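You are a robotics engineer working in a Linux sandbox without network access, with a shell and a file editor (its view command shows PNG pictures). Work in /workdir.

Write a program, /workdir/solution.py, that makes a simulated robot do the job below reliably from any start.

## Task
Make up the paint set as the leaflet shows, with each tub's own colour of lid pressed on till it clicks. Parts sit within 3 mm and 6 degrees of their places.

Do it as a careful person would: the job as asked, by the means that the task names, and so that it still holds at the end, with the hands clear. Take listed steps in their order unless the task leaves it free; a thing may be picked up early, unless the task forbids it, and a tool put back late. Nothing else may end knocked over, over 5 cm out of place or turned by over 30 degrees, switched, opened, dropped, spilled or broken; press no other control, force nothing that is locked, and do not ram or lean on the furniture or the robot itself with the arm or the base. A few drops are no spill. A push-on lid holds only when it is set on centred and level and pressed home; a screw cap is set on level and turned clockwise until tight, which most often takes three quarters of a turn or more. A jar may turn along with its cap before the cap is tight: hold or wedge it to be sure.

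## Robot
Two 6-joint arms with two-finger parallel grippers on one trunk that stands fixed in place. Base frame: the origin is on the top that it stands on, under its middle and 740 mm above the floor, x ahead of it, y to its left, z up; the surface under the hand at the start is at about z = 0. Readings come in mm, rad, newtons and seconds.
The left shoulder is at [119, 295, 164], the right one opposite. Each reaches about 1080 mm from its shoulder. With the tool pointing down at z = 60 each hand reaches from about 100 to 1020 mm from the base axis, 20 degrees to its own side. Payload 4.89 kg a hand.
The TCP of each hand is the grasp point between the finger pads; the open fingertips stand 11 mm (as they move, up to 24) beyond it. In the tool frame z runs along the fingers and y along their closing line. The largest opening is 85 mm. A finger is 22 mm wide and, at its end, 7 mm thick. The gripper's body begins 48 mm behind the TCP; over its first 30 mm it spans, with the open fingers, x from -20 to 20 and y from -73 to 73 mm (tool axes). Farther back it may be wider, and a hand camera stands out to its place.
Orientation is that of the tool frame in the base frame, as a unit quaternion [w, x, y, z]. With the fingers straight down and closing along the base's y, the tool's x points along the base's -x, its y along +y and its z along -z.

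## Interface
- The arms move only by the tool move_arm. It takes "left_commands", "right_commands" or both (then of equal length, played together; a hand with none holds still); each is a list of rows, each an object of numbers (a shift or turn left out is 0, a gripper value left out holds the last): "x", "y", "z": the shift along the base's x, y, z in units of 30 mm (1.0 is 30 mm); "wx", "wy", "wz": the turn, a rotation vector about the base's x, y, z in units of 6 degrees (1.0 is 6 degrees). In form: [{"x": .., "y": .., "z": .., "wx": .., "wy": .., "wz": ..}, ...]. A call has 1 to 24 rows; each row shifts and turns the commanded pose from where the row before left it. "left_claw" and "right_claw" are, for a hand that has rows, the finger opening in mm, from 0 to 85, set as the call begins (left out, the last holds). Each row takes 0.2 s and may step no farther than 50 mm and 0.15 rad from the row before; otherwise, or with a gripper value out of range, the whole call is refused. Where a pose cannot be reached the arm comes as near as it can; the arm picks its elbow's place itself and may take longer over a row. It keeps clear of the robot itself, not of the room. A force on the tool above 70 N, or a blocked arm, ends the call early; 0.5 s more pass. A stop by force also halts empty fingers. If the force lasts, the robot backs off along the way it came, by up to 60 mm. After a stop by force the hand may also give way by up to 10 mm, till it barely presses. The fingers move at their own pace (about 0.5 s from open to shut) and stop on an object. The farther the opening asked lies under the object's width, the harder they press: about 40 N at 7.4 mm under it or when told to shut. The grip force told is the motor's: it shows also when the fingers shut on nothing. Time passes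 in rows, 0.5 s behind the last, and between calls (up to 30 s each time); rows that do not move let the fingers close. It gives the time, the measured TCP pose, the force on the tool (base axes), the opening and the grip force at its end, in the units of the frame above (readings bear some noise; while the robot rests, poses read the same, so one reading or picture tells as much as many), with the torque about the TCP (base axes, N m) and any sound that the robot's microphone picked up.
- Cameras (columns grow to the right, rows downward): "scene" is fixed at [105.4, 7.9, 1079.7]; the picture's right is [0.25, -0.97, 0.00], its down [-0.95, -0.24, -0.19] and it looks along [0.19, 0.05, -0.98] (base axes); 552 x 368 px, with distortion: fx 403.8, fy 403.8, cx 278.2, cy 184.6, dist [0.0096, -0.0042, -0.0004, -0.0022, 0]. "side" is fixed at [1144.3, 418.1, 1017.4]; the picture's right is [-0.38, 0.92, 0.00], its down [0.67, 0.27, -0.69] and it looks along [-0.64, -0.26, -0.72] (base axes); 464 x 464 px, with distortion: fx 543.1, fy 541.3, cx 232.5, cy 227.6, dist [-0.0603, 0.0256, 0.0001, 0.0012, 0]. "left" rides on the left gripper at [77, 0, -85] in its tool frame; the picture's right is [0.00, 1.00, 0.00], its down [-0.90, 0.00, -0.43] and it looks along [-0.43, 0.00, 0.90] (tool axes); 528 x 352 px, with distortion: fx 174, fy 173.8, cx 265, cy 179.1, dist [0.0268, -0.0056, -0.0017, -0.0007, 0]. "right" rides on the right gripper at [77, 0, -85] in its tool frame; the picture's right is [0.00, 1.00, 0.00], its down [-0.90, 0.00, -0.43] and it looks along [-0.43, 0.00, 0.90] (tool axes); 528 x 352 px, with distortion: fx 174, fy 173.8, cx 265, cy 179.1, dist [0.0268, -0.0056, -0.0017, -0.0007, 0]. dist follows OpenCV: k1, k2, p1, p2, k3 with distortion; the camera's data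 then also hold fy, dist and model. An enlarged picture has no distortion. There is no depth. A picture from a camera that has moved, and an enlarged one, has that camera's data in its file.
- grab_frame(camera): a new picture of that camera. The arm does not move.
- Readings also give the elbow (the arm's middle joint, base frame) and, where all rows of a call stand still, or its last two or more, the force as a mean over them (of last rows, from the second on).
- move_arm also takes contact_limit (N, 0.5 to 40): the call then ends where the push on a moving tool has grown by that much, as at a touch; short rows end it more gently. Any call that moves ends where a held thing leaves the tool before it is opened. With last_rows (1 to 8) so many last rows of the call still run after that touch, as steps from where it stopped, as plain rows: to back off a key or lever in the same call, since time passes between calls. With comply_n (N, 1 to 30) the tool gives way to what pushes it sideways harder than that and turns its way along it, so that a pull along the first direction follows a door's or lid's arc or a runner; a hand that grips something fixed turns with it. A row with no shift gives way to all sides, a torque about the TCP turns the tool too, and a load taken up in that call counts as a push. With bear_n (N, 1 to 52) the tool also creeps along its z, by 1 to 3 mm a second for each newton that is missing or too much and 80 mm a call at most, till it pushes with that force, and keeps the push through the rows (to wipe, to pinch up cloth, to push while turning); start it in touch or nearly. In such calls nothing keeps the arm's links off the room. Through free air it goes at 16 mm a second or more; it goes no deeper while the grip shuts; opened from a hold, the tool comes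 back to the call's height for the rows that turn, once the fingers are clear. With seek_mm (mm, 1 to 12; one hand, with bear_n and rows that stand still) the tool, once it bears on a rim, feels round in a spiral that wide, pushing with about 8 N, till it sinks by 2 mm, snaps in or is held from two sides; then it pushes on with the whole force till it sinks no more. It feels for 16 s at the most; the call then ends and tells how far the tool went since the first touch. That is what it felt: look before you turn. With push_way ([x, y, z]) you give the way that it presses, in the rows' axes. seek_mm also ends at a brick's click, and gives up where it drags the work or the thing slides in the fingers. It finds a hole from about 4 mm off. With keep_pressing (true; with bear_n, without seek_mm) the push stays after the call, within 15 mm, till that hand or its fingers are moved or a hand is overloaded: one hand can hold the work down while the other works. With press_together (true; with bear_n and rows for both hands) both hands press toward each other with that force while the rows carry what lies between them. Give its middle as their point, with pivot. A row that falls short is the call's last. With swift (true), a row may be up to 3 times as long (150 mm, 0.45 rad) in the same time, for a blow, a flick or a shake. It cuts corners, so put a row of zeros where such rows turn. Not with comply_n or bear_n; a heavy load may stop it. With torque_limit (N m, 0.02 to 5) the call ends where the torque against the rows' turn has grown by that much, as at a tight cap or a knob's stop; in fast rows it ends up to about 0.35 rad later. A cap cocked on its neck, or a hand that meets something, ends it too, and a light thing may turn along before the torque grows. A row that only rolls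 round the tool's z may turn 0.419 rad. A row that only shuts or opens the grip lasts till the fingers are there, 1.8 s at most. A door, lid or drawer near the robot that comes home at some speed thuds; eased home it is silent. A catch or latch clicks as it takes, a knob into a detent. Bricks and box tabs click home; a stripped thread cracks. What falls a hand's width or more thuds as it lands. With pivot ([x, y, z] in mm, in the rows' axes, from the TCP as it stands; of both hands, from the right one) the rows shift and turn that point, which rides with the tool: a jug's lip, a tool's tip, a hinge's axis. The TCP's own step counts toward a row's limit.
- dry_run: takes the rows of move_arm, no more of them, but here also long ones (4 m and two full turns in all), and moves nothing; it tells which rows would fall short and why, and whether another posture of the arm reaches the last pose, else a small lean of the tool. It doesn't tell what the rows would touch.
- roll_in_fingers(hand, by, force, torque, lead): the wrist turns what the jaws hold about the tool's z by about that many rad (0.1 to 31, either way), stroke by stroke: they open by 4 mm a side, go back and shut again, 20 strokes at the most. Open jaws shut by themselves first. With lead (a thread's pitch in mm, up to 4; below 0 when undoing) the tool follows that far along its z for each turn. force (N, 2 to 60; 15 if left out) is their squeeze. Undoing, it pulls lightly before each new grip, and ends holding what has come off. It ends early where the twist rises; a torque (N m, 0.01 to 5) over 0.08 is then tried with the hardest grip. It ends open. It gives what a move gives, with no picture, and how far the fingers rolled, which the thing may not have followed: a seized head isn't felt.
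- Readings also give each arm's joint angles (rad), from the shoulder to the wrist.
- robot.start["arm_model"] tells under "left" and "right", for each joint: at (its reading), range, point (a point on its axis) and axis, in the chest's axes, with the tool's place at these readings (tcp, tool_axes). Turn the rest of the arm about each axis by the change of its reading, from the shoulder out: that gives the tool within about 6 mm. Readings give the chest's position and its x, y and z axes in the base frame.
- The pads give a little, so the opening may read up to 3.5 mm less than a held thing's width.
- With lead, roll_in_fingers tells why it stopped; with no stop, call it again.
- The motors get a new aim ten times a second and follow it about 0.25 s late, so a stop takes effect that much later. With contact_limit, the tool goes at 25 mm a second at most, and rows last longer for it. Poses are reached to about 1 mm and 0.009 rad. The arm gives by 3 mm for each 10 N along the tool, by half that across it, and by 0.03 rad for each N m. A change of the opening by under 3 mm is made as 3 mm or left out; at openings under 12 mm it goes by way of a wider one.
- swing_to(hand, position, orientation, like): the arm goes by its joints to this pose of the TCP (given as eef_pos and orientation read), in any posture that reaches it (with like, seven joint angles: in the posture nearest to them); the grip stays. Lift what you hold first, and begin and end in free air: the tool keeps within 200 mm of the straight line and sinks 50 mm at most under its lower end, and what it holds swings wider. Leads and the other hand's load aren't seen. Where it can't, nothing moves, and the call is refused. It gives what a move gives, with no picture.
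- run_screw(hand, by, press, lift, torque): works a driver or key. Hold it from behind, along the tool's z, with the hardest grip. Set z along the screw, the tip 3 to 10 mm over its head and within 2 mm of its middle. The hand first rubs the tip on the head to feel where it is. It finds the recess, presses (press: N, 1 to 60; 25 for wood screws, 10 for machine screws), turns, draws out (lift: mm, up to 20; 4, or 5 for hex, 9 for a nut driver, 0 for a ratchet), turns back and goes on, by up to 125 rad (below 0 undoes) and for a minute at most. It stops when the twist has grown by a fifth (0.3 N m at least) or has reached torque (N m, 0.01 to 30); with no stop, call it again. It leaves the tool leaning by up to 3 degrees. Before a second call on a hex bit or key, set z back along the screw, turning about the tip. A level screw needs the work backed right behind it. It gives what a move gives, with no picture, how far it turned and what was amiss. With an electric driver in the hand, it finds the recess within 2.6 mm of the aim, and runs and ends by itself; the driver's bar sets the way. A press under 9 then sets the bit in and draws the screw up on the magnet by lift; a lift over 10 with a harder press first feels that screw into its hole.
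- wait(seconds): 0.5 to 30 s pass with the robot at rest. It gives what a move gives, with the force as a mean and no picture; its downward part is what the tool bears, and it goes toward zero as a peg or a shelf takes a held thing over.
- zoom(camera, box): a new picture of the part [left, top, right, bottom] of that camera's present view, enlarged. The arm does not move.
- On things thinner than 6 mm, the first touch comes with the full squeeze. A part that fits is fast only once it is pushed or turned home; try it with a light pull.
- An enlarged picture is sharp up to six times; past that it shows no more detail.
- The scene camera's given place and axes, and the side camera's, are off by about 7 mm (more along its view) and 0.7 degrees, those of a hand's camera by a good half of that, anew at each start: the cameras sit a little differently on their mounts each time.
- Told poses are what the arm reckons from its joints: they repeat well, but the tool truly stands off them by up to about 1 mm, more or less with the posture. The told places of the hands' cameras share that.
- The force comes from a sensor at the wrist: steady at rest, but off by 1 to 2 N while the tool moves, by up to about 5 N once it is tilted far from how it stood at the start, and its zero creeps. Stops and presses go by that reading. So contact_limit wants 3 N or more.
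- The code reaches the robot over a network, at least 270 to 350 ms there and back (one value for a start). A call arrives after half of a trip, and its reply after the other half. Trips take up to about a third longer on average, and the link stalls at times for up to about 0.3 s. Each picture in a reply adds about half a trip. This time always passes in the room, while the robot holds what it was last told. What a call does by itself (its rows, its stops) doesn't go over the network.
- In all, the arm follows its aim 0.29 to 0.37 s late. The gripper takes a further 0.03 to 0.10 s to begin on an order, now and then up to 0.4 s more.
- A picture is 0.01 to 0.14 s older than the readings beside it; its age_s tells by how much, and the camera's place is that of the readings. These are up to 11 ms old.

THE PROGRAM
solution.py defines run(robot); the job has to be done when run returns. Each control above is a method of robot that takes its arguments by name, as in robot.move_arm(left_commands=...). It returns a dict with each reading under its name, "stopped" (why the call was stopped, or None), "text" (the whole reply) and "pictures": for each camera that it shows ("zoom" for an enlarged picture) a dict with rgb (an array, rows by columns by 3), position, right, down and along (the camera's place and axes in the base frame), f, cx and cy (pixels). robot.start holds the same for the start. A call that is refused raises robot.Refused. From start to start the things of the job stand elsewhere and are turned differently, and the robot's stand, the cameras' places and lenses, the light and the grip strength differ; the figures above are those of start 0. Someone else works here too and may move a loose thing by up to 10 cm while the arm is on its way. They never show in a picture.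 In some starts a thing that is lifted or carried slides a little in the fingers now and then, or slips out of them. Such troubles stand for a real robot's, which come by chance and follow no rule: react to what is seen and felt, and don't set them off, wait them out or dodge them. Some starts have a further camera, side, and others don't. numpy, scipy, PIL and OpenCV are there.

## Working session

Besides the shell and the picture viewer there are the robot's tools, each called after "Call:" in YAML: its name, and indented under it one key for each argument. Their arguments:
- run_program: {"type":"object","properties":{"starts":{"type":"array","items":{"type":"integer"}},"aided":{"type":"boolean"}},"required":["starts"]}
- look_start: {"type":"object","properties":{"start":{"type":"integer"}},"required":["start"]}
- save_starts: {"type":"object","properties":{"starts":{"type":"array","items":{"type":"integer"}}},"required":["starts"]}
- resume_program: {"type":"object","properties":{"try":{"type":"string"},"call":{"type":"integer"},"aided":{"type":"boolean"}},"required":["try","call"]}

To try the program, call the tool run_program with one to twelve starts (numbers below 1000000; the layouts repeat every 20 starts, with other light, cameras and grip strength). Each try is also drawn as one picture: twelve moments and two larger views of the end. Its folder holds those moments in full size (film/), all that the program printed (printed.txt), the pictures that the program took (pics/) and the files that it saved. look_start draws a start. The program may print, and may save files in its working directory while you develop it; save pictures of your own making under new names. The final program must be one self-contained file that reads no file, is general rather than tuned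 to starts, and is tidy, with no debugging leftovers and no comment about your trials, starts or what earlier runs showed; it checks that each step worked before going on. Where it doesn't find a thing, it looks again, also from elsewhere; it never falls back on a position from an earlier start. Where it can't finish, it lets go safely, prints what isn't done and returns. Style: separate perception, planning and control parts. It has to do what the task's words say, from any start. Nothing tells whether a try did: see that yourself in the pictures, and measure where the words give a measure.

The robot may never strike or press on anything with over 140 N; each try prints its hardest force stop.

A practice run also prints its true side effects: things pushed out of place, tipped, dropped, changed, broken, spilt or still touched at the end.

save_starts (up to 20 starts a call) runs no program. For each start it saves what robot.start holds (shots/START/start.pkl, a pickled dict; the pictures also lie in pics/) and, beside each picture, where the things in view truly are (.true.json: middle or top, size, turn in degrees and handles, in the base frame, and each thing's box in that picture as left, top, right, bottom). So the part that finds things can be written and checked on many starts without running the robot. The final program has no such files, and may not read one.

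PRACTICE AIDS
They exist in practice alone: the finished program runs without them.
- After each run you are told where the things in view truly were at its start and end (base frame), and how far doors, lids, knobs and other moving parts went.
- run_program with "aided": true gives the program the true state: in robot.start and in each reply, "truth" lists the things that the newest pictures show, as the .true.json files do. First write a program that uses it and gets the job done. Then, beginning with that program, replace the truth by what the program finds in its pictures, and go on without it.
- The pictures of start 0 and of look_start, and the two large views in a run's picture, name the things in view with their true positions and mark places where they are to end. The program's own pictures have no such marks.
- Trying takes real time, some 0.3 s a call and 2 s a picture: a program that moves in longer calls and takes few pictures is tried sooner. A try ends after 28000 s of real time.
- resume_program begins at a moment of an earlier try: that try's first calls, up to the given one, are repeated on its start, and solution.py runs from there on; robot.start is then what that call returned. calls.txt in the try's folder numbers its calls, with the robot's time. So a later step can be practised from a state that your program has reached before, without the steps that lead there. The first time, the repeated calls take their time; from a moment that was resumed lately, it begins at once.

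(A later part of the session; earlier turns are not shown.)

```bash
cd /workdir; cat src/c_planning.py src/d_control.py
```

```text
# ======================================================================================================================
# Planning
# ======================================================================================================================

CARRY_HEIGHT = 56       # of a carried part's lowest point: over the closed tubs
TRAVEL_HEIGHT = 200     # of the empty hand's TCP: over the brush
APPROACH = 55           # the straight run in to a grasp
AMPLE_ROOM = 6
STEEPEST_PITCH = 58 * DEG
YAWS = np.arange(24) * 15 * DEG


class Transfer(NamedTuple):
    arm: Arm
    grasp: Pose
    opening: int
    to_seat: bool       # else the part goes by way of the table, to be turned over or passed to the other hand

    @property
    def ready(self):
        return self.grasp.shifted(-APPROACH * self.grasp.axis)


def steps_between(start, goal, step):
    return max(int(np.ceil(max(norm(goal.p - start.p) / step, norm(rotation_vector(goal.R @ start.R.T)) / 0.13))), 1)


def straight(start, goal, step=40):
    """Poses on the straight way from start (left out) to goal."""
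    count, turn = steps_between(start, goal, step), rotation_vector(goal.R @ start.R.T)
    return [Pose(start.p + t * (goal.p - start.p), rotation(t * turn) @ start.R) for t in np.arange(1, count + 1) / count]


def curved(start, goal, foot, bow, long_way, step):
    """Poses from start (left out) to goal, bowed to the side, or round the arm's foot if bow is None."""
    leans = [swing(-Z, pose.axis) for pose in (start, goal)]
    yaws = [bearing(-(rotation(-lean) @ pose.R)[:, 0]) for lean, pose in zip(leans, (start, goal))]
    turn = wrap(yaws[1] - yaws[0])
    turn -= long_way * 2 * np.pi * np.sign(turn)

    def places(t):
        line = start.p + t[:, None] * (goal.p - start.p)
        if bow is not None:
            return line + bow * np.sin(np.pi * t)[:, None] * unit(np.cross(Z, goal.p - start.p))
        radius, angle = (np.interp(t, (0, 1), [f((pose.p - foot)[:2]) for pose in (start, goal)])
                         for f in (norm, bearing))
        return foot + radius[:, None] * heading(angle) + line * Z

    speed = 20 * norm(np.diff(places(np.linspace(0, 1, 21)), axis=0)).max()
    count = int(max(speed / step, (abs(turn) + norm(leans[1] - leans[0])) / 0.135)) + 1
    ts = np.arange(1, count + 1) / count
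    return [Pose(p, rotation(leans[0] + t * (leans[1] - leans[0])) @ tool_axes(yaws[0] + t * turn))
            for t, p in zip(ts, places(ts))]


def upright_pitch(hold):
    """The tool's pitch at which a part that lies in the tool frame at hold stands upright."""
    return np.arctan2(hold.axis[0], -hold.axis[2])


def lowest(shape, pose):
    return pose(shape.surface)[:, 2].min()


def grasps(part):
    """Ways to take the part across its axis: for each turn of the tool, a list of (cost, tool pose)."""
    centre, tip = part.pose(part.shape.grip), fingertip(part.shape.width)
    level = Y if part.pose.lean < 0.03 else unit(np.cross(Z, part.pose.axis))
    for spin in YAWS:
        closing = rotation(spin * part.pose.axis) @ level
        slope = abs(closing[2])
        if slope > 0.72:
            continue
        down = unit(closing[2] * closing - Z)
        for pitch in np.array([0, 12, -12, 24, -24, 35, -35, 45, 54]) * DEG:
            axes = np.column_stack([np.cross(closing, down), closing, down]) @ rotation(pitch * Y)
            if angle_between(axes[:, 2], -Z) < STEEPEST_PITCH:
                yield [(5 * abs(pitch) + 8 * slope + 0.25 * abs(aside) + 0.4 * (3.5 - reach),
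                        Pose(centre - axes @ [aside, 0, tip - reach], axes))
                       for aside, reach in product((0, 6, -6), (3.5, 0.5))]


def roomiest(options):
    """From (room, choice) pairs in order of preference: the first with ample room, else the best that fits at all."""
    best, most = None, 0
    for tried, (room, choice) in enumerate(options):
        if room >= AMPLE_ROOM:
            return choice
        if room > most:
            best, most = choice, room
        if best is not None and tried > 150:
            break
    return best


class Planner:
    """Chooses poses and ways for one arm at a time, while the other is parked."""

    def __init__(self, world, arms):
        self.world, self.arms = world, arms
        self.parked = {arm: arm.solid(arm.parked()) for arm in arms}
        self.refused = []

    def obstacles(self, arm, without=None):
        return self.world.obstacles(without) + [solid for other, solid in self.parked.items() if other is not arm]

    def refuse(self, arm, tool):
        """Note a pose that did not work out."""
        self.refused.append((arm, tool))

    def was_refused(self, arm, tool):
        return any(a is arm and norm(pose.p - tool.p) < 20 and np.trace(pose.R.T @ tool.R) > 2.85
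                   for a, pose in self.refused)

    @staticmethod
    def room(arm, tools, gap, obstacles, load=None):
        """The least spare room of arm, hand and load at these poses; below 0 where they touch or fall short."""
        postures = [arm.posture(tool) for tool in tools]
        if None in postures or (abs(np.diff([roll for _, _, roll in postures])) > 2).any():
            return -np.inf
        skin = hand_skin(round(gap))
        if load is not None:
            skin = Balls(np.concatenate([skin.centres, load]), np.concatenate([skin.radii, np.full(len(load), 3.0)]))
        points, radii, room = [], [], np.inf
        for tool, (inner, outer, _) in zip(tools, postures):
            hand, links = tool(skin.centres), Balls.along(*inner[1:], *outer).grown(10)
            room = min(room, (Balls.along(*inner, *outer[:2]).distance(hand) - skin.radii).min())
            if room < 0 or (hand[:, 2] < skin.radii + 0.5).any() or (links.centres[:, 2] < links.radii).any():
                return -np.inf
            points += [hand, links.centres]
            radii += [skin.radii, links.radii]
        points, radii = np.concatenate(points), np.concatenate(radii)
        for obstacle in obstacles:
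            room = min(room, (obstacle.distance(points) - radii).min())
            if room < 0:
                break
        return room

    def routes(self, arm, start, goal, gap, height, step=40, load=None):
        """Free ways from start to goal, the roomy ones first: straight up to the height or more, across, and down."""
        obstacles, tight = self.obstacles(arm), []
        for lift in (0, 40, 90, 150, 230) + (-40, -80, -120) * (load is None):
            a, b = (pose.shifted(max(height + lift - pose.p[2], 0) * Z) for pose in (start, goal))
            rise, fall = (straight(p, q, step) if norm(p.p - q.p) > 0.1 else [] for p, q in ((start, a), (b, goal)))
            arrival = self.room(arm, [b] + fall, gap, obstacles)
            if arrival < 0 or None in map(arm.posture, rise):
                continue
            for bow, long_way in product((0, None, 50, -50, 100, -100, 160, -160), (False, True)):
                across = curved(a, b, arm.foot, bow, long_way, step)
                room = self.room(arm, across[:-1] or across, gap, obstacles, load)
                if room > min(4, 0.8 * arrival) * (len(across) > 2):
                    yield rise + across + fall
                elif room > -2:
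                    tight.append((room, rise + across + fall))
        yield from (path for _, path in sorted(tight, key=lambda entry: -entry[0]))

    def transfer(self, part, tools, active):
        """How to move the part on: straight to its seat if that can be done. Tools holds each arm's present pose."""
        options = []
        for variants, arm in product(grasps(part), self.arms):
            first = variants[0][1]
            if arm.posture(first) and not self.was_refused(arm, first):
                effort = self.effort(arm, tools[arm], first) + 1.5 * (arm is not active)
                options += [(cost + effort, arm, grasp) for cost, grasp in variants]
        options.sort(key=lambda option: option[0])
        obstacles = {arm: self.obstacles(arm, without=part) for arm in self.arms}
        width, onward = part.shape.width, {}

        def rooms(to_seat, opening):
            for _, arm, grasp in options:
                hold = grasp.inverse() @ part.pose
                if to_seat and abs(upright_pitch(hold)) > (92 if part.shape is BRUSH else 26) * DEG:
                    continue
                if min(box.distance(hold(part.shape.surface)).min() for box in [PALM] + HOUSINGS) < 3:
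                    continue
                plan = Transfer(arm, grasp, opening, to_seat)
                key = (arm, to_seat, *np.round(hold.p), *np.round(hold.axis, 1))
                if onward.get(key, True):
                    room = self.room(arm, [grasp], width, obstacles[arm])
                    if room > 0:
                        way = [grasp] + straight(grasp, plan.ready, 28) + [grasp.shifted(CARRY_HEIGHT * Z)]
                        room = min(room, self.room(arm, way, opening, obstacles[arm]))
                    if room > 0 and key not in onward:
                        onward[key] = (self.seating if to_seat else self.resting)(arm, part, hold, grasp) is not None
                    yield room if onward.get(key) else -1, plan

        for to_seat, spare in product((True, False), (16, 7)):
            plan = roomiest(rooms(to_seat, width + spare))
            if plan:
                return plan
        return None

    @staticmethod
    def effort(arm, tool, goal):
        """A cost for turning the wrist from the tool's pose to the goal, and for coming near the arm's limits."""
        roll, now = arm.posture(goal)[2], (arm.posture(tool) or (0, 0, 0))[2]
        stretch = max(abs(norm((goal.p - arm.foot)[:2]) - 570) - 240, 0)
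        return 0.5 * abs(roll - now) + 0.6 * max(abs(roll) - 2, 0) + 0.04 * stretch

    def overhead(self, plan):
        """The pose straight over the plan's ready pose, at travel height or as near to it as the arm gets."""
        poses = (plan.ready.shifted(rise * Z) for rise in np.arange(TRAVEL_HEIGHT - plan.ready.p[2], 0, -25))
        obstacles = self.obstacles(plan.arm)
        return next((pose for pose in poses if self.room(plan.arm, [pose], plan.opening, obstacles) > 0), plan.ready)

    def by_effort(self, arm, tool, goals):
        goals = [goal for goal in goals if arm.posture(goal) and not self.was_refused(arm, goal)]
        return sorted(goals, key=lambda goal: self.effort(arm, tool, goal))

    def seating(self, arm, part, hold, tool):
        """The tool's pose that puts the held part in its seat."""
        seat = self.world.holder(part.seat.p)
        obstacles = [o for o in self.obstacles(arm, without=part)
                     if not (isinstance(o, Body) and norm((o.pose.p - seat)[:2]) < 5)]
        axes = [tool_axes(yaw, upright_pitch(hold)) for yaw in YAWS]
        goals = self.by_effort(arm, tool, [Pose(seat - R @ hold.p, R) for R in axes])
        return roomiest((self.room(arm, [goal, goal.shifted((CARRY_HEIGHT - seat[2]) * Z),
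                                         goal.shifted(-APPROACH * goal.axis)], part.shape.width + 12, obstacles), goal)
                        for goal in goals)

    def free_spots(self, part, near):
        """Clear places on the table that both arms reach, the handiest first."""
        spots = np.array(list(product(np.arange(150, 500, 30.0), np.arange(-300, 301, 30.0), [10.0])))
        clear = np.min([o.distance(spots) for o in self.world.obstacles(without=part)], axis=0)
        good = (clear > 45) & np.all([abs(norm((spots - arm.foot)[:, :2]) - 550) < 210 for arm in self.arms], axis=0)
        chosen = []
        for spot_ in spots[good][np.argsort((norm(spots - near) - 4 * np.minimum(clear, 110))[good])]:
            if all(norm(spot_ - other) > 80 for other in chosen):
                chosen.append(spot_)
        return chosen[:4]

    def resting(self, arm, part, hold, tool, any_way=False):
        """The tool's pose that sets the held part on the table: upright, or on its side if it was bottom up."""
        upright, lean = upright_pitch(hold), (tool @ hold).lean
        pitches = [upright - np.sign(upright) * left * DEG for left in (0, 9, 18) if part.shape is not BRUSH]
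        if lean > 115 * DEG or part.shape is BRUSH or any_way:
            pitches += [wrap(upright + side * 90 * DEG) for side in (-1, 1)]
        if any_way:
            pitches.append(wrap(upright + np.pi))
        obstacles = self.obstacles(arm, without=part)
        for pitch in (p for p in pitches if abs(p) < STEEPEST_PITCH):
            for place in self.free_spots(part, tool.p):
                goals = []
                for axes in (tool_axes(yaw, pitch) for yaw in YAWS):
                    held = Pose(np.zeros(3), axes) @ hold
                    rest = (place - held(part.shape.middle)) * [1, 1, 0] - lowest(part.shape, held) * Z
                    goals.append(Pose(rest, axes))
                goal = roomiest((min(self.room(arm, [goal, goal.shifted(-APPROACH * goal.axis),
                                                     goal.shifted(CARRY_HEIGHT * Z)], part.shape.width + 12, obstacles),
                                     min(o.distance((goal @ hold)(part.shape.surface)).min() for o in obstacles) - 10),
                                 goal) for goal in self.by_effort(arm, tool, goals))
                if goal:
                    return goal
        return None

    def pressing(self, arm, part, tool, gap):
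        """The tool's pose with the shut fingertips on the seated lid."""
        top = self.world.holder(part.seat(part.shape.z.max() * Z))
        goals = self.by_effort(arm, tool, [Pose(top + fingertip(gap) * Z, tool_axes(yaw)) for yaw in YAWS])
        obstacles = self.obstacles(arm, without=part)
        return roomiest((self.room(arm, [goal, goal.shifted(APPROACH * Z)], gap, obstacles), goal) for goal in goals)

    def lookouts(self, arm, tool, point, height, slant, count):
        """Up to count poses, turned far apart, whose camera sees the point at about this slant from the vertical."""
        obstacles = self.obstacles(arm)
        shifts = [np.zeros(3)] + [r * heading(a) for r in (50, 100, 150) for a in YAWS[::3]]

        def lookout(yaw):
            axes = tool_axes(yaw)
            for lift, shift in product((0, 60), shifts):
                drop = height + lift - CAMERA.p[2] - point[2]
                goal = Pose((point + shift) * [1, 1, 0] + (height + lift) * Z
                            + axes[:, 0] * (drop * np.tan(slant) - CAMERA.p[0]), axes)
                seen = (goal @ CAMERA).local(point)
                in_view = abs(seen[0]) < 0.7 * seen[2] and -0.65 * seen[2] < seen[1] < 0.1 * seen[2]
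                if in_view and self.room(arm, [goal], WIDE_OPEN, obstacles) > AMPLE_ROOM:
                    return goal
            return None

        goals = self.by_effort(arm, tool, [goal for goal in map(lookout, YAWS[::2]) if goal])
        chosen = goals[:1]
        while len(chosen) < min(count, len(goals)):
            chosen.append(min(goals, key=lambda goal: max(goal.R[:, 0] @ other.R[:, 0] for other in chosen)))
        chosen.sort(key=lambda goal: arm.posture(goal)[2])
        return min(chosen, chosen[::-1], key=lambda order: sum(self.effort(arm, tool, goal) for goal in order[:1]))


# ======================================================================================================================
# Control
# ======================================================================================================================

class Trouble(Exception):
    """A step did not work out."""


class Blocked(Trouble):
    """A hand has no free way to a pose."""


class Link:
    """Calls the robot, and keeps its latest readings and the clicks that it has heard."""

    def __init__(self, robot):
        self.robot, self.readings, self.clicks = robot, robot.start, 0

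    def call(self, name, **arguments):
        try:
            reply = getattr(self.robot, name)(**arguments)
        except self.robot.Refused as refusal:
            raise Trouble(f'{name} was refused: {refusal}') from refusal
        if 'left_eef_pos' in reply:
            self.readings = reply
        self.clicks += sum(line.startswith('heard') and ('snap' in line or 'click' in line)
                           for line in reply['text'].splitlines())
        return reply

    def picture(self, camera, box=None):
        if box is None:
            return self.call('grab_frame', camera=camera)['pictures'][camera]
        return self.call('zoom', camera=camera, box=[int(round(edge)) for edge in box])['pictures']['zoom']


def told_pose(picture):
    left, _, right = np.linalg.svd(np.column_stack([picture['right'], picture['down'], picture['along']]))
    return Pose(picture['position'], left @ right)


def zoom_box(full, pixel, factor):
    """The box in the full view that enlarges it by factor, as nearly round the pixel as the view's borders allow."""
    half = full.size / 2 / factor
    middle = np.clip(pixel, half, full.size - half)
    return [*(middle - half), *(middle + half)]


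class Hand:
    """Drives one arm and its gripper, and takes pictures with its camera."""

    def __init__(self, link, arm):
        self.link, self.arm, self.side = link, arm, arm.side
        self.aim, self.claw = self.measured, WIDE_OPEN
        self.camera, self.calibrated = CAMERA, False
        self.full = View(link.robot.start['pictures'][self.side], CAMERA, [])
        self.part = self.hold = None

    def reading(self, name):
        return self.link.readings[f'{self.side}_{name}']

    @property
    def measured(self):
        w, x, y, z = self.reading('orientation')
        return Pose(self.reading('eef_pos'), Rotation.from_quat([x, y, z, w]).as_matrix())

    @property
    def gap(self):
        return self.reading('finger_gap')

    @property
    def gripping(self):
        return self.gap > self.claw + 2.2

    def is_at(self, pose, distance, turn=4 * DEG):
        return norm(self.aim.p - pose.p) < distance and norm(rotation_vector(pose.R @ self.aim.R.T)) < turn

    def rows(self, path):
        """The rows that lead the commanded pose along the path."""
        steps = [np.concatenate([(b.p - a.p) / 30, rotation_vector(b.R @ a.R.T) / (6 * DEG)])
                 for a, b in zip([self.aim] + path, path)]
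        return [dict(zip(('x', 'y', 'z', 'wx', 'wy', 'wz'), map(float, step))) for step in steps]

    def reaches(self, path):
        """Whether the robot finds the whole path within reach."""
        samples = path[::-(len(path) // 24 + 1)][::-1]
        return 'fall short' not in self.link.call('dry_run', **{f'{self.side}_commands': self.rows(samples)})['text']

    def follow(self, path, claw=None, **limits):
        """Move along the path. Gives whether the robot stopped on the way."""
        self.claw = self.claw if claw is None else claw
        for first in range(0, len(path), 24):
            piece = path[first:first + 24]
            reply = self.link.call('move_arm', **{f'{self.side}_commands': self.rows(piece),
                                                  f'{self.side}_claw': float(self.claw)}, **limits)
            miss, turn = self.measured.p - piece[-1].p, rotation_vector(self.measured.R @ piece[-1].R.T)
            if reply['stopped'] or norm(miss) > 8 or norm(turn) > 0.06:
                self.aim = self.measured
                return True
            # A reading scatters more than the commanded pose drifts, so it corrects the aim only in part.
            self.aim = piece[-1] if limits else Pose(piece[-1].p + 0.25 * miss, rotation(0.25 * turn) @ piece[-1].R)
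        return False

    def travel(self, path, claw=None):
        """Move along a path that has to be free."""
        stopped = self.follow(path, claw)
        if self.part and not self.gripping:
            raise Trouble(f'the {self.part.name} slipped out of the fingers')
        if stopped:
            raise Trouble(f'the {self.side} arm was stopped: {self.link.readings["stopped"] or "it fell short"}')

    def shift(self, by, step=30):
        self.travel(straight(self.aim, self.aim.shifted(by), step))

    def feel(self, goal, force, step=4):
        """Move slowly to the goal, or till the push has grown by force. Gives whether it touched."""
        return self.follow(straight(self.aim, goal, step), contact_limit=force)

    def seek(self, force, width):
        """Bear down, and feel round in a spiral of this width till the held part sinks into its seat."""
        self.link.call('move_arm', **{f'{self.side}_commands': self.rows([self.aim] * 3)},
                       bear_n=force, seek_mm=width, push_way=[0, 0, -1])
        self.aim = self.measured

    def set_claw(self, claw):
        self.follow([self.aim] * 4, claw)

    def look(self, point=None, factor=1):
        """A view through the hand's camera, enlarged round the point if one is given."""
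        box = None
        if point is not None:
            box = zoom_box(self.full, self.full.project(point, self.aim @ self.camera), factor)
        picture = self.link.picture(self.side, box)
        tool = Pose(self.measured.p, told_pose(picture).R @ CAMERA.R.T)
        screens = [box.grown(1.5).within(tool) for box in finger_boxes(self.gap) + [PALM]]
        return View(picture, tool @ self.camera, screens + [self.arm.links(tool)]), tool
```

```bash
cd /workdir; cat src/e_job.py
```

```text
# ======================================================================================================================
# The job
# ======================================================================================================================

ATTEMPTS = 5            # for each part
SAFE_HEIGHT = 420       # of the TCP: over everything on the table
SQUEEZE = 9             # how far under a part's width the fingers are told to shut
TOUCH, SEAT_PUSH, LID_PUSH, LID_TOP_PUSH = 4, 9, 16, 34


class Job:
    def __init__(self, robot):
        self.link, self.world = Link(robot), World()
        arms = [Arm(side, robot.start['arm_model'][side]['point'][0]) for side in ('left', 'right')]
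        self.hands = {arm: Hand(self.link, arm) for arm in arms}
        self.planner = Planner(self.world, arms)
        self.hand = None                    # the hand that is out over the table; the other is parked
        self.scene_shift = np.zeros(3)      # corrects the scene camera's told place

    # ---- Moving ------------------------------------------------------------------------------------------------------

    def go(self, goal, claw=None, height=TRAVEL_HEIGHT, then=()):
        """Take the active hand to the goal by a free way; the poses in then have to be in reach from there."""
        hand, options = self.hand, {}
        if hand.part:
            load = hand.hold(hand.part.shape.surface)
            height = CARRY_HEIGHT - min((load @ pose.R.T)[:, 2].min() for pose in (hand.aim, goal))
            options = dict(step=28, load=load)
        gap = hand.gap if claw is None else claw
        for _, path in zip(range(4), self.planner.routes(hand.arm, hand.aim, goal, gap, height, **options)):
            if hand.reaches(path + list(then)):
                return hand.travel(path + [goal], claw)
        for pose in [goal, *then]:
            self.planner.refuse(hand.arm, pose)
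        raise Blocked(f'the {hand.side} hand has no free way to {goal.p.round()}')

    def park(self):
        if self.hand:
            self.go(self.hand.arm.parked(), height=280)
            self.hand = None

    def use(self, arm):
        """Make this arm's hand the active one."""
        if self.hand is not self.hands[arm]:
            self.park()
            self.hand = self.hands[arm]
        return self.hand

    def lookouts(self, point, height, slant, count):
        """Visit poses that look at the point, with the active hand if that has enough of them."""
        arms = sorted(self.hands, key=lambda arm: (self.hands[arm] is not self.hand, abs(norm(point - arm.foot) - 520)))
        for arm in arms[:1] if self.hand and self.hand.part else arms:
            goals = self.planner.lookouts(arm, self.hands[arm].aim, point, height, slant, count)
            if len(goals) == count:
                self.use(arm)
                if not self.hand.calibrated and self.world.holder and not self.hand.part:
                    self.calibrate()
                for goal in goals:
                    self.go(goal, None if self.hand.part else WIDE_OPEN, height=goal.p[2])
                    yield goal
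                return

    # ---- Looking -----------------------------------------------------------------------------------------------------

    def look(self, point=None, factor=1):
        view, tool = self.hand.look(point, factor)
        view.screens += self.screens(self.hand.arm)
        return view, tool

    def screens(self, but=None):
        stand = [STAND.within(self.world.stand).grown(4)] if self.world.stand else []
        return stand + POST + [solid for arm, solid in self.planner.parked.items() if arm is not but]

    def take_in(self, views):
        """Bring the world up to date with these views."""
        holder = locate_holder(views, self.world)
        if holder:
            self.world.holder = holder.pose
        locate_loose(views, self.world)
        return holder is not None

    def survey(self):
        """Park, and look at the whole table through the scene camera."""
        self.park()
        picture = self.link.picture('scene')
        full = View(picture, told_pose(picture).shifted(self.scene_shift), [])
        self.world.stand = locate_stand(full) or self.world.stand
        corners = full.project(np.array(list(product((0, 620), (-470, 470), [0]))))
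        low, high = np.maximum(corners.min(0), 0), np.minimum(corners.max(0), full.size)
        views = []
        for first in product((0, 0.44), repeat=2):
            box = [*(low + np.array(first) * (high - low)), *(low + (np.array(first) + 0.56) * (high - low))]
            views.append(View(self.link.picture('scene', box), full.pose, self.screens()))
        return views

    def sweep(self, near):
        """Views through a hand's camera from above all of the table, beginning near a point."""
        points = np.array(list(product((170.0, 400.0), (-300.0, 0.0, 300.0), [0.0])))
        for point in points[np.argsort(norm(points - near))]:
            for _ in self.lookouts(point, 280, 10 * DEG, 1):
                yield [self.look()[0]]

    def wider_views(self, near):
        """Views of the table, first round a point and then farther and farther off."""
        for _ in self.lookouts(near * [1, 1, 0], 220, 15 * DEG, 2):
            yield [self.look()[0]]
        if not (self.hand and self.hand.part):
            yield self.survey()
        yield from self.sweep(near)

    def calibrate(self):
        """Find how the active hand's camera truly sits, from views of the holder's rings."""
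        hand, world = self.hand, self.world
        for _ in range(3):
            tools, fits = [], []
            goals = self.planner.lookouts(hand.arm, hand.aim, world.holder(14 * Z), 130, 12 * DEG, 4)
            for goal in goals:
                self.go(goal, WIDE_OPEN, height=goal.p[2] if tools else TRAVEL_HEIGHT)
                view, tool = self.look(world.holder(14 * Z), 2.2)
                fit = locate_holder([view], world, np.array([10, 10, 10, 0.02, 0.02, 0.1]))
                if fit:
                    tools.append(tool)
                    fits.append(fit)
            if len(fits) >= 3:
                camera, holder, misfit = calibrate(tools, fits, CAMERA)
                if misfit < 0.8:
                    hand.camera, hand.calibrated, world.holder = camera, True, holder
                    return
            self.take_in([self.look()[0]])
        raise Trouble(f"the {hand.side} hand's camera could not be calibrated")

    def prepare(self):
        """Clear the view, find the things, and bring the scene camera into line with a hand's."""
        for hand in self.hands.values():
            hand.shift(max(SAFE_HEIGHT - hand.aim.p[2], 0) * Z, step=40)
        for hand in self.hands.values():
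            self.hand = hand
            self.park()
        world = self.world
        views = self.survey()
        seen = world.holder if self.take_in(views) else None
        if not seen and not any(map(self.take_in, self.sweep(300 * X))):
            raise Trouble('the holder was not found')
        self.use(min(self.hands, key=lambda arm: abs(norm(world.holder.p - arm.foot) - 500)))
        self.calibrate()
        if seen and norm(world.holder.p - seen.p) < 30:
            self.scene_shift = world.holder.p - seen.p
            world.stand = world.stand and world.stand.shifted(self.scene_shift)
            for thing in world.parts + [world.block]:
                thing.pose = thing.pose and thing.pose.shifted(self.scene_shift)
        sweep = self.sweep(world.holder.p)
        while world.missing() and (more := next(sweep, None)):
            self.take_in(more)
        world.strangers = [Balls.along((place, place + 60 * Z, 55)) for area, _, place in locate_strays(views, world)
                           if area > 1600 and all(norm(place - body.middle) > 110 for body in world.bodies())]

    def search(self, part):
        """Look for a part whose place is not known."""
        world, tried = self.world, []
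        near, seat = 300 * X if part.hint is None else part.hint, world.holder(part.seat(part.shape.middle))
        for views in self.wider_views(near):
            self.take_in(views)
            if part.pose:
                return
            hints = [place for _, _, place in locate_strays(views, world, [part.colour])][:2]
            for hint in hints + ([seat] if norm((near - seat)[:2]) < 50 else []):
                if all(norm((hint - other)[:2]) > 15 for other in tried):
                    tried.append(hint)
                    if self.examine(part, hint):
                        return
        raise Trouble(f'the {part.name} was not found')

    def examine(self, part, hint):
        """Find out from several sides how the part lies near the hint."""
        factor = 1.8 if part.shape is BRUSH else 3
        views = [self.look(hint, factor)[0] for _ in self.lookouts(hint, 115, 28 * DEG, 3)]
        pose = views and solve_pose(views, part, hint, self.world.bodies(without=part))
        if pose:
            part.upset = pose.lean > 10 * DEG or pose.p[2] > 4
            self.world.move(part, pose if part.upset else Pose(pose(part.shape.middle) * [1, 1, 0]))
        return bool(pose)

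    def measure(self, part):
        """Refine the pose of the part under the hand. Gives whether it was there."""
        world = self.world
        view, _ = self.look(part.at(part.pose).middle, 2.5)
        thing = world.block if part is world.brush and world.brush_in_block else part
        others = [] if thing is world.block else world.bodies(without=part)
        was = thing.pose
        _, quality, guess = spot(view, thing.at(was), others, 20)
        if quality > 0.5:
            others = [part.at(guess.shifted(BRUSH_IN_BLOCK))] if thing is world.block else others
            fit = fit_thing([view], thing, guess, others, AS_SEEN if thing.upset else ON_TABLE, reaches=(3, 1.5, 1.2))
            if fit.support > 0.6:
                world.move(thing, fit.pose)
                return True
        self.take_in([self.look()[0]])
        if norm(thing.pose.p - was.p) < 10:
            part.pose, part.hint, part.upset, thing.pose = None, was.p, thing is part, None
            raise Trouble(f'the {part.name} is not as it was seen')
        return False

    def measure_hold(self, view, tool):
        """Refine how the part lies in the fingers."""
        hand, others = self.hand, self.world.bodies()
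        best = None
        for slide, pitch in product((0, 7, -7), (0, 0.25, -0.25, 0.6, -0.6)):
            guess = tool @ hand.hold.shifted(slide * Z).nudged(np.array([0, 0, 0, 0, pitch, 0]), hand.part.shape.grip)
            fit = fit_thing([view], hand.part, guess, others, IN_FINGERS * (1 if best is None else 3), (6, 3, 1.5, 1.2))
            best = fit if best is None or fit.support > best.support + 0.05 else best
            if best.support > 0.8:
                break
        if best.support < 0.55:
            raise Trouble(f'the {hand.part.name} does not show as expected in the fingers')
        hand.hold = tool.inverse() @ best.pose

    def is_seated(self, part, views):
        """Whether the views show the part in its seat."""
        seat, others = self.world.holder @ part.seat, self.world.bodies(without=part)
        wobble = np.array([0, 0, 0, 0.03, 0.03, 0]) * (part.shape is BRUSH)
        fit = fit_thing(views, part, seat, others, IN_SEAT + wobble, reaches=(3, 1.5, 1.2))
        return fit.support > 0.55 and is_near(part, fit.pose, seat)

    # ---- Handling ----------------------------------------------------------------------------------------------------

    def approach(self, part):
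        """Bring a hand to where it is ready to take the part, which is measured from there. Gives the plan."""
        measured, moves = False, 0
        for _ in range(30):
            tools = {arm: hand.aim for arm, hand in self.hands.items()}
            plan = self.planner.transfer(part, tools, self.hand and self.hand.arm)
            if plan is None or moves > 8:
                break
            hand = self.use(plan.arm)
            above = self.planner.overhead(plan)
            if measured and hand.is_at(plan.ready, 25, 20 * DEG):
                return plan
            with suppress(Blocked):
                if not hand.calibrated:
                    self.calibrate()
                elif norm((hand.aim.p - plan.ready.p)[:2]) > 30:
                    self.go(above, plan.opening, then=[plan.ready, plan.grasp])
                    self.take_in([self.look()[0]])
                else:
                    self.go(plan.ready, plan.opening, height=min(hand.aim.p[2], above.p[2]), then=[plan.grasp])
                    measured = self.measure(part)
                moves += 1
        part.hint, part.pose = part.pose.p, None
        raise Trouble(f'no way was found to take the {part.name}')

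    def take(self, part, plan):
        hand = self.hand
        if not hand.reaches([plan.ready, plan.grasp]):
            self.planner.refuse(plan.arm, plan.grasp)
            raise Trouble(f'the {part.name} is out of reach this way')
        hand.follow(straight(hand.aim, plan.ready, 10), plan.opening)
        if hand.feel(plan.grasp, TOUCH + 1) and norm(hand.aim.p - plan.grasp.p) > 2.5:
            self.planner.refuse(plan.arm, plan.grasp)
            hand.shift(-APPROACH * plan.grasp.axis)
            raise Trouble(f'the fingers met something on their way round the {part.name}')
        hand.set_claw(part.shape.width - SQUEEZE)
        if abs(hand.gap - part.shape.width) > 3.5:
            self.let_go(plan.opening)
            raise Trouble(f'the fingers did not close on the {part.name}')
        # The pads centre the part between them and square it to their faces.
        hold = hand.measured.inverse() @ part.pose
        axes = rotation(-upright_pitch(hold) * Y) @ DOWN
        hand.part, hand.hold = part, Pose(hold(part.shape.grip) * [1, 0, 1] - axes @ part.shape.grip, axes)
        self.world.lose(part, part.pose.p)
        self.world.brush_in_block &= part is not self.world.brush
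        hand.shift(max(CARRY_HEIGHT - lowest(part.shape, hand.aim @ hand.hold), 25) * Z, step=15)

    def let_go(self, opening):
        """Open the fingers and draw them back."""
        hand = self.hand
        hand.part = None
        hand.set_claw(opening)
        hand.shift(-(APPROACH + 15) * hand.aim.axis)

    def set_down(self, any_way=False):
        """Put the held part on a free place of the table."""
        hand, part = self.hand, self.hand.part
        for _ in range(3):
            goal = self.planner.resting(hand.arm, part, hand.hold, hand.aim, any_way)
            if goal is None:
                raise Trouble(f'no place was found to set the {part.name} down')
            if hand.is_at(goal.shifted(CARRY_HEIGHT * Z), 20, 12 * DEG):
                break
            self.go(goal.shifted(CARRY_HEIGHT * Z), then=[goal])
            if not any_way:
                self.measure_hold(*self.look((hand.aim @ hand.hold)(part.shape.middle), 2.5))
        hand.travel(straight(hand.aim, goal.shifted(CARRY_HEIGHT * Z), 10))
        hand.feel(goal.shifted(-6 * Z), TOUCH)
        self.world.lose(part, (hand.measured @ hand.hold)(part.shape.middle))
        self.let_go(part.shape.width + 20)

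    def hover(self, part):
        """Carry the part over its seat, and measure both from there. Gives the tool's pose that seats it."""
        hand, world, measured = self.hand, self.world, False
        for _ in range(12):
            goal = self.planner.seating(hand.arm, part, hand.hold, hand.aim)
            if goal is None or abs(upright_pitch(hand.hold)) > (100 if part.shape is BRUSH else 32) * DEG:
                raise Trouble(f'the {part.name} cannot be seated as it is held')
            above = goal.shifted((CARRY_HEIGHT - part.seat.p[2]) * Z)
            if measured and hand.is_at(above, 16, 10 * DEG):
                hand.travel(straight(hand.aim, above, 10))
                return goal
            with suppress(Blocked):
                self.go(above, then=[goal])
                between = ((hand.aim @ hand.hold)(part.shape.middle) + world.holder(part.seat.p)) / 2
                view, tool = self.look(between, 1.7 if part.shape is BRUSH else 2.2)
                self.measure_hold(view, tool)
                holder = locate_holder([view], world, also=[part.at(tool @ hand.hold)])
                measured = holder is not None
                if measured:
                    world.holder = holder.pose
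                elif not any(map(self.take_in, chain([[self.look()[0]]], self.wider_views(world.holder.p)))):
                    raise Trouble('the holder was not found')
        raise Trouble(f'the {part.name} could not be brought over its seat')

    def insert(self, part):
        """Lower the held part into its seat: with a touch, then a push, then a search round the rim."""
        hand, clicks, lid = self.hand, self.link.clicks, part.shape is LID
        push, slack = (LID_PUSH, 3) if lid else (SEAT_PUSH, 3 if part.shape is TUB else 10)
        for _ in range(3):
            goal = self.hover(part)
            for step in (lambda: hand.feel(goal.shifted(-7 * Z), TOUCH),
                         lambda: hand.feel(Pose([*hand.aim.p[:2], goal.p[2] - 11], hand.aim.R), push, step=1.5),
                         lambda: hand.seek(push, 3)):
                step()
                if not hand.gripping:
                    raise Trouble(f'the {part.name} slipped out of the fingers')
                down = hand.measured.p[2] - goal.p[2] < slack
                if self.link.clicks > clicks if lid else down:
                    return
            if down:
                return
            hand.shift(((CARRY_HEIGHT - part.seat.p[2]) + goal.p[2] - hand.aim.p[2]) * Z, step=15)
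        raise Trouble(f'the {part.name} does not go into its seat')

    def clicked(self, clicks):
        if self.link.clicks == clicks:
            self.link.call('wait', seconds=1.0)
        return self.link.clicks > clicks

    def press_lid(self, lid):
        """Press a lid that lies on its tub with the shut fingertips. Gives whether it is home."""
        gap, clicks = 10, self.link.clicks
        arms = sorted(self.hands, key=lambda arm: self.hands[arm] is not self.hand)
        for arm in arms:
            goal = self.planner.pressing(arm, lid, self.hands[arm].aim, gap)
            if goal:
                hand = self.use(arm)
                self.go(goal.shifted(30 * Z), gap, height=goal.p[2] + 40, then=[goal])
                hand.set_claw(gap)
                hand.feel(goal.shifted(-6 * Z), TOUCH, step=2)
                proud = hand.measured.p[2] - goal.p[2]
                if proud < 5:
                    hand.feel(goal.shifted(-16 * Z), LID_TOP_PUSH, step=1.5)
                hand.shift(APPROACH * Z)
                hand.set_claw(WIDE_OPEN)
                return self.clicked(clicks)
        return False

    def seat(self, part):
        """Put the held part in its seat, let go, and see that it sits there."""
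        clicks = self.link.clicks
        self.insert(part)
        part.hint = self.world.holder(part.seat.p)
        self.let_go(part.shape.width + 13)
        self.confirm(part, part.shape is LID and self.link.clicks > clicks)

    def confirm(self, part, clicked):
        """See that the part under the hand is in its seat; a lid also has to have clicked."""
        world = self.world
        view, _ = self.look(world.holder(part.seat(part.shape.middle)), 1.8 if part.shape is BRUSH else 2.4)
        part.pose, part.placed = None, True
        holder = locate_holder([view], world)
        world.holder = holder.pose if holder else world.holder
        part.placed = self.is_seated(part, [view]) or clicked
        if not part.placed:
            raise Trouble(f'the {part.name} does not show in its seat')
        if part.shape is LID and not clicked and not self.press_lid(part):
            world.lose(part, world.holder(part.seat.p))
            raise Trouble(f'the {part.name} did not click')

    def accept(self, part):
        """Take a part that was found in its seat as placed; a lid has to be pressed home first."""
        pose, part.pose = part.pose, None
        part.placed = part.shape is not LID or self.press_lid(part)
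        part.pose = None if part.placed else pose
        return part.placed

    def recover(self):
        """After trouble: leave the hand empty and clear of things."""
        hand = self.hand
        if hand and hand.part:
            part = hand.part
            part.hint = (hand.measured @ hand.hold)(part.shape.middle)
            try:
                if hand.gripping:
                    self.set_down(any_way=True)
            except Trouble as trouble:
                print(f'Trouble: {trouble}.')
                if hand.gripping:
                    hand.feel(hand.aim.shifted(-(lowest(part.shape, hand.aim @ hand.hold) + 6) * Z), TOUCH)
                    self.let_go(part.shape.width + 13)
            hand.part = None
        if hand and hand.aim.p[2] < 130:
            hand.follow(straight(hand.aim, hand.aim.shifted((130 - hand.aim.p[2]) * Z)))

    # ---- The steps ---------------------------------------------------------------------------------------------------

    def install(self, part):
        """Get one part into its seat, wherever and however it lies."""
        self.planner.refused.clear()
        for _ in range(ATTEMPTS):
            try:
                if part.pose is None:
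                    self.search(part)
                if is_near(part, part.pose, self.world.holder @ part.seat) and self.accept(part):
                    return
                plan = self.approach(part)
                self.take(part, plan)
                if plan.to_seat:
                    return self.seat(part)
                self.set_down()
            except Trouble as trouble:
                print(f'Trouble: {trouble}.')
                self.recover()

    def inspect(self):
        """Look at the set from two sides; a part that does not show in its seat is to be done again."""
        world = self.world
        views = [self.look(world.holder(25 * X + 30 * Z), 1.6)[0]
                 for _ in self.lookouts(world.holder(25 * X + 30 * Z), 215, 25 * DEG, 2)]
        holder = views and locate_holder(views, world)
        if holder:
            world.holder = holder.pose
            covered = [part.base for part in world.parts if part.placed]
            for part in world.parts:
                if part.placed and part not in covered and not self.is_seated(part, views):
                    print(f'Trouble: the {part.name} no longer shows in its seat.')

    def run(self):
        parts = self.world.parts
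        try:
            self.prepare()
            for _ in range(1):
                for part in parts:
                    if not part.placed and (part.base is None or part.base.placed):
                        self.install(part)
                self.inspect()
                if all(part.placed for part in parts):
                    break
        except Trouble as trouble:
            print(f'Trouble: {trouble}.')
        self.recover()
        with suppress(Trouble):
            self.park()
        undone = [part.name for part in parts if not part.placed]
        print(f'Not done: {", ".join(undone)}.' if undone else 'The paint set is made up.')


def run(robot):
    Job(robot).run()
```

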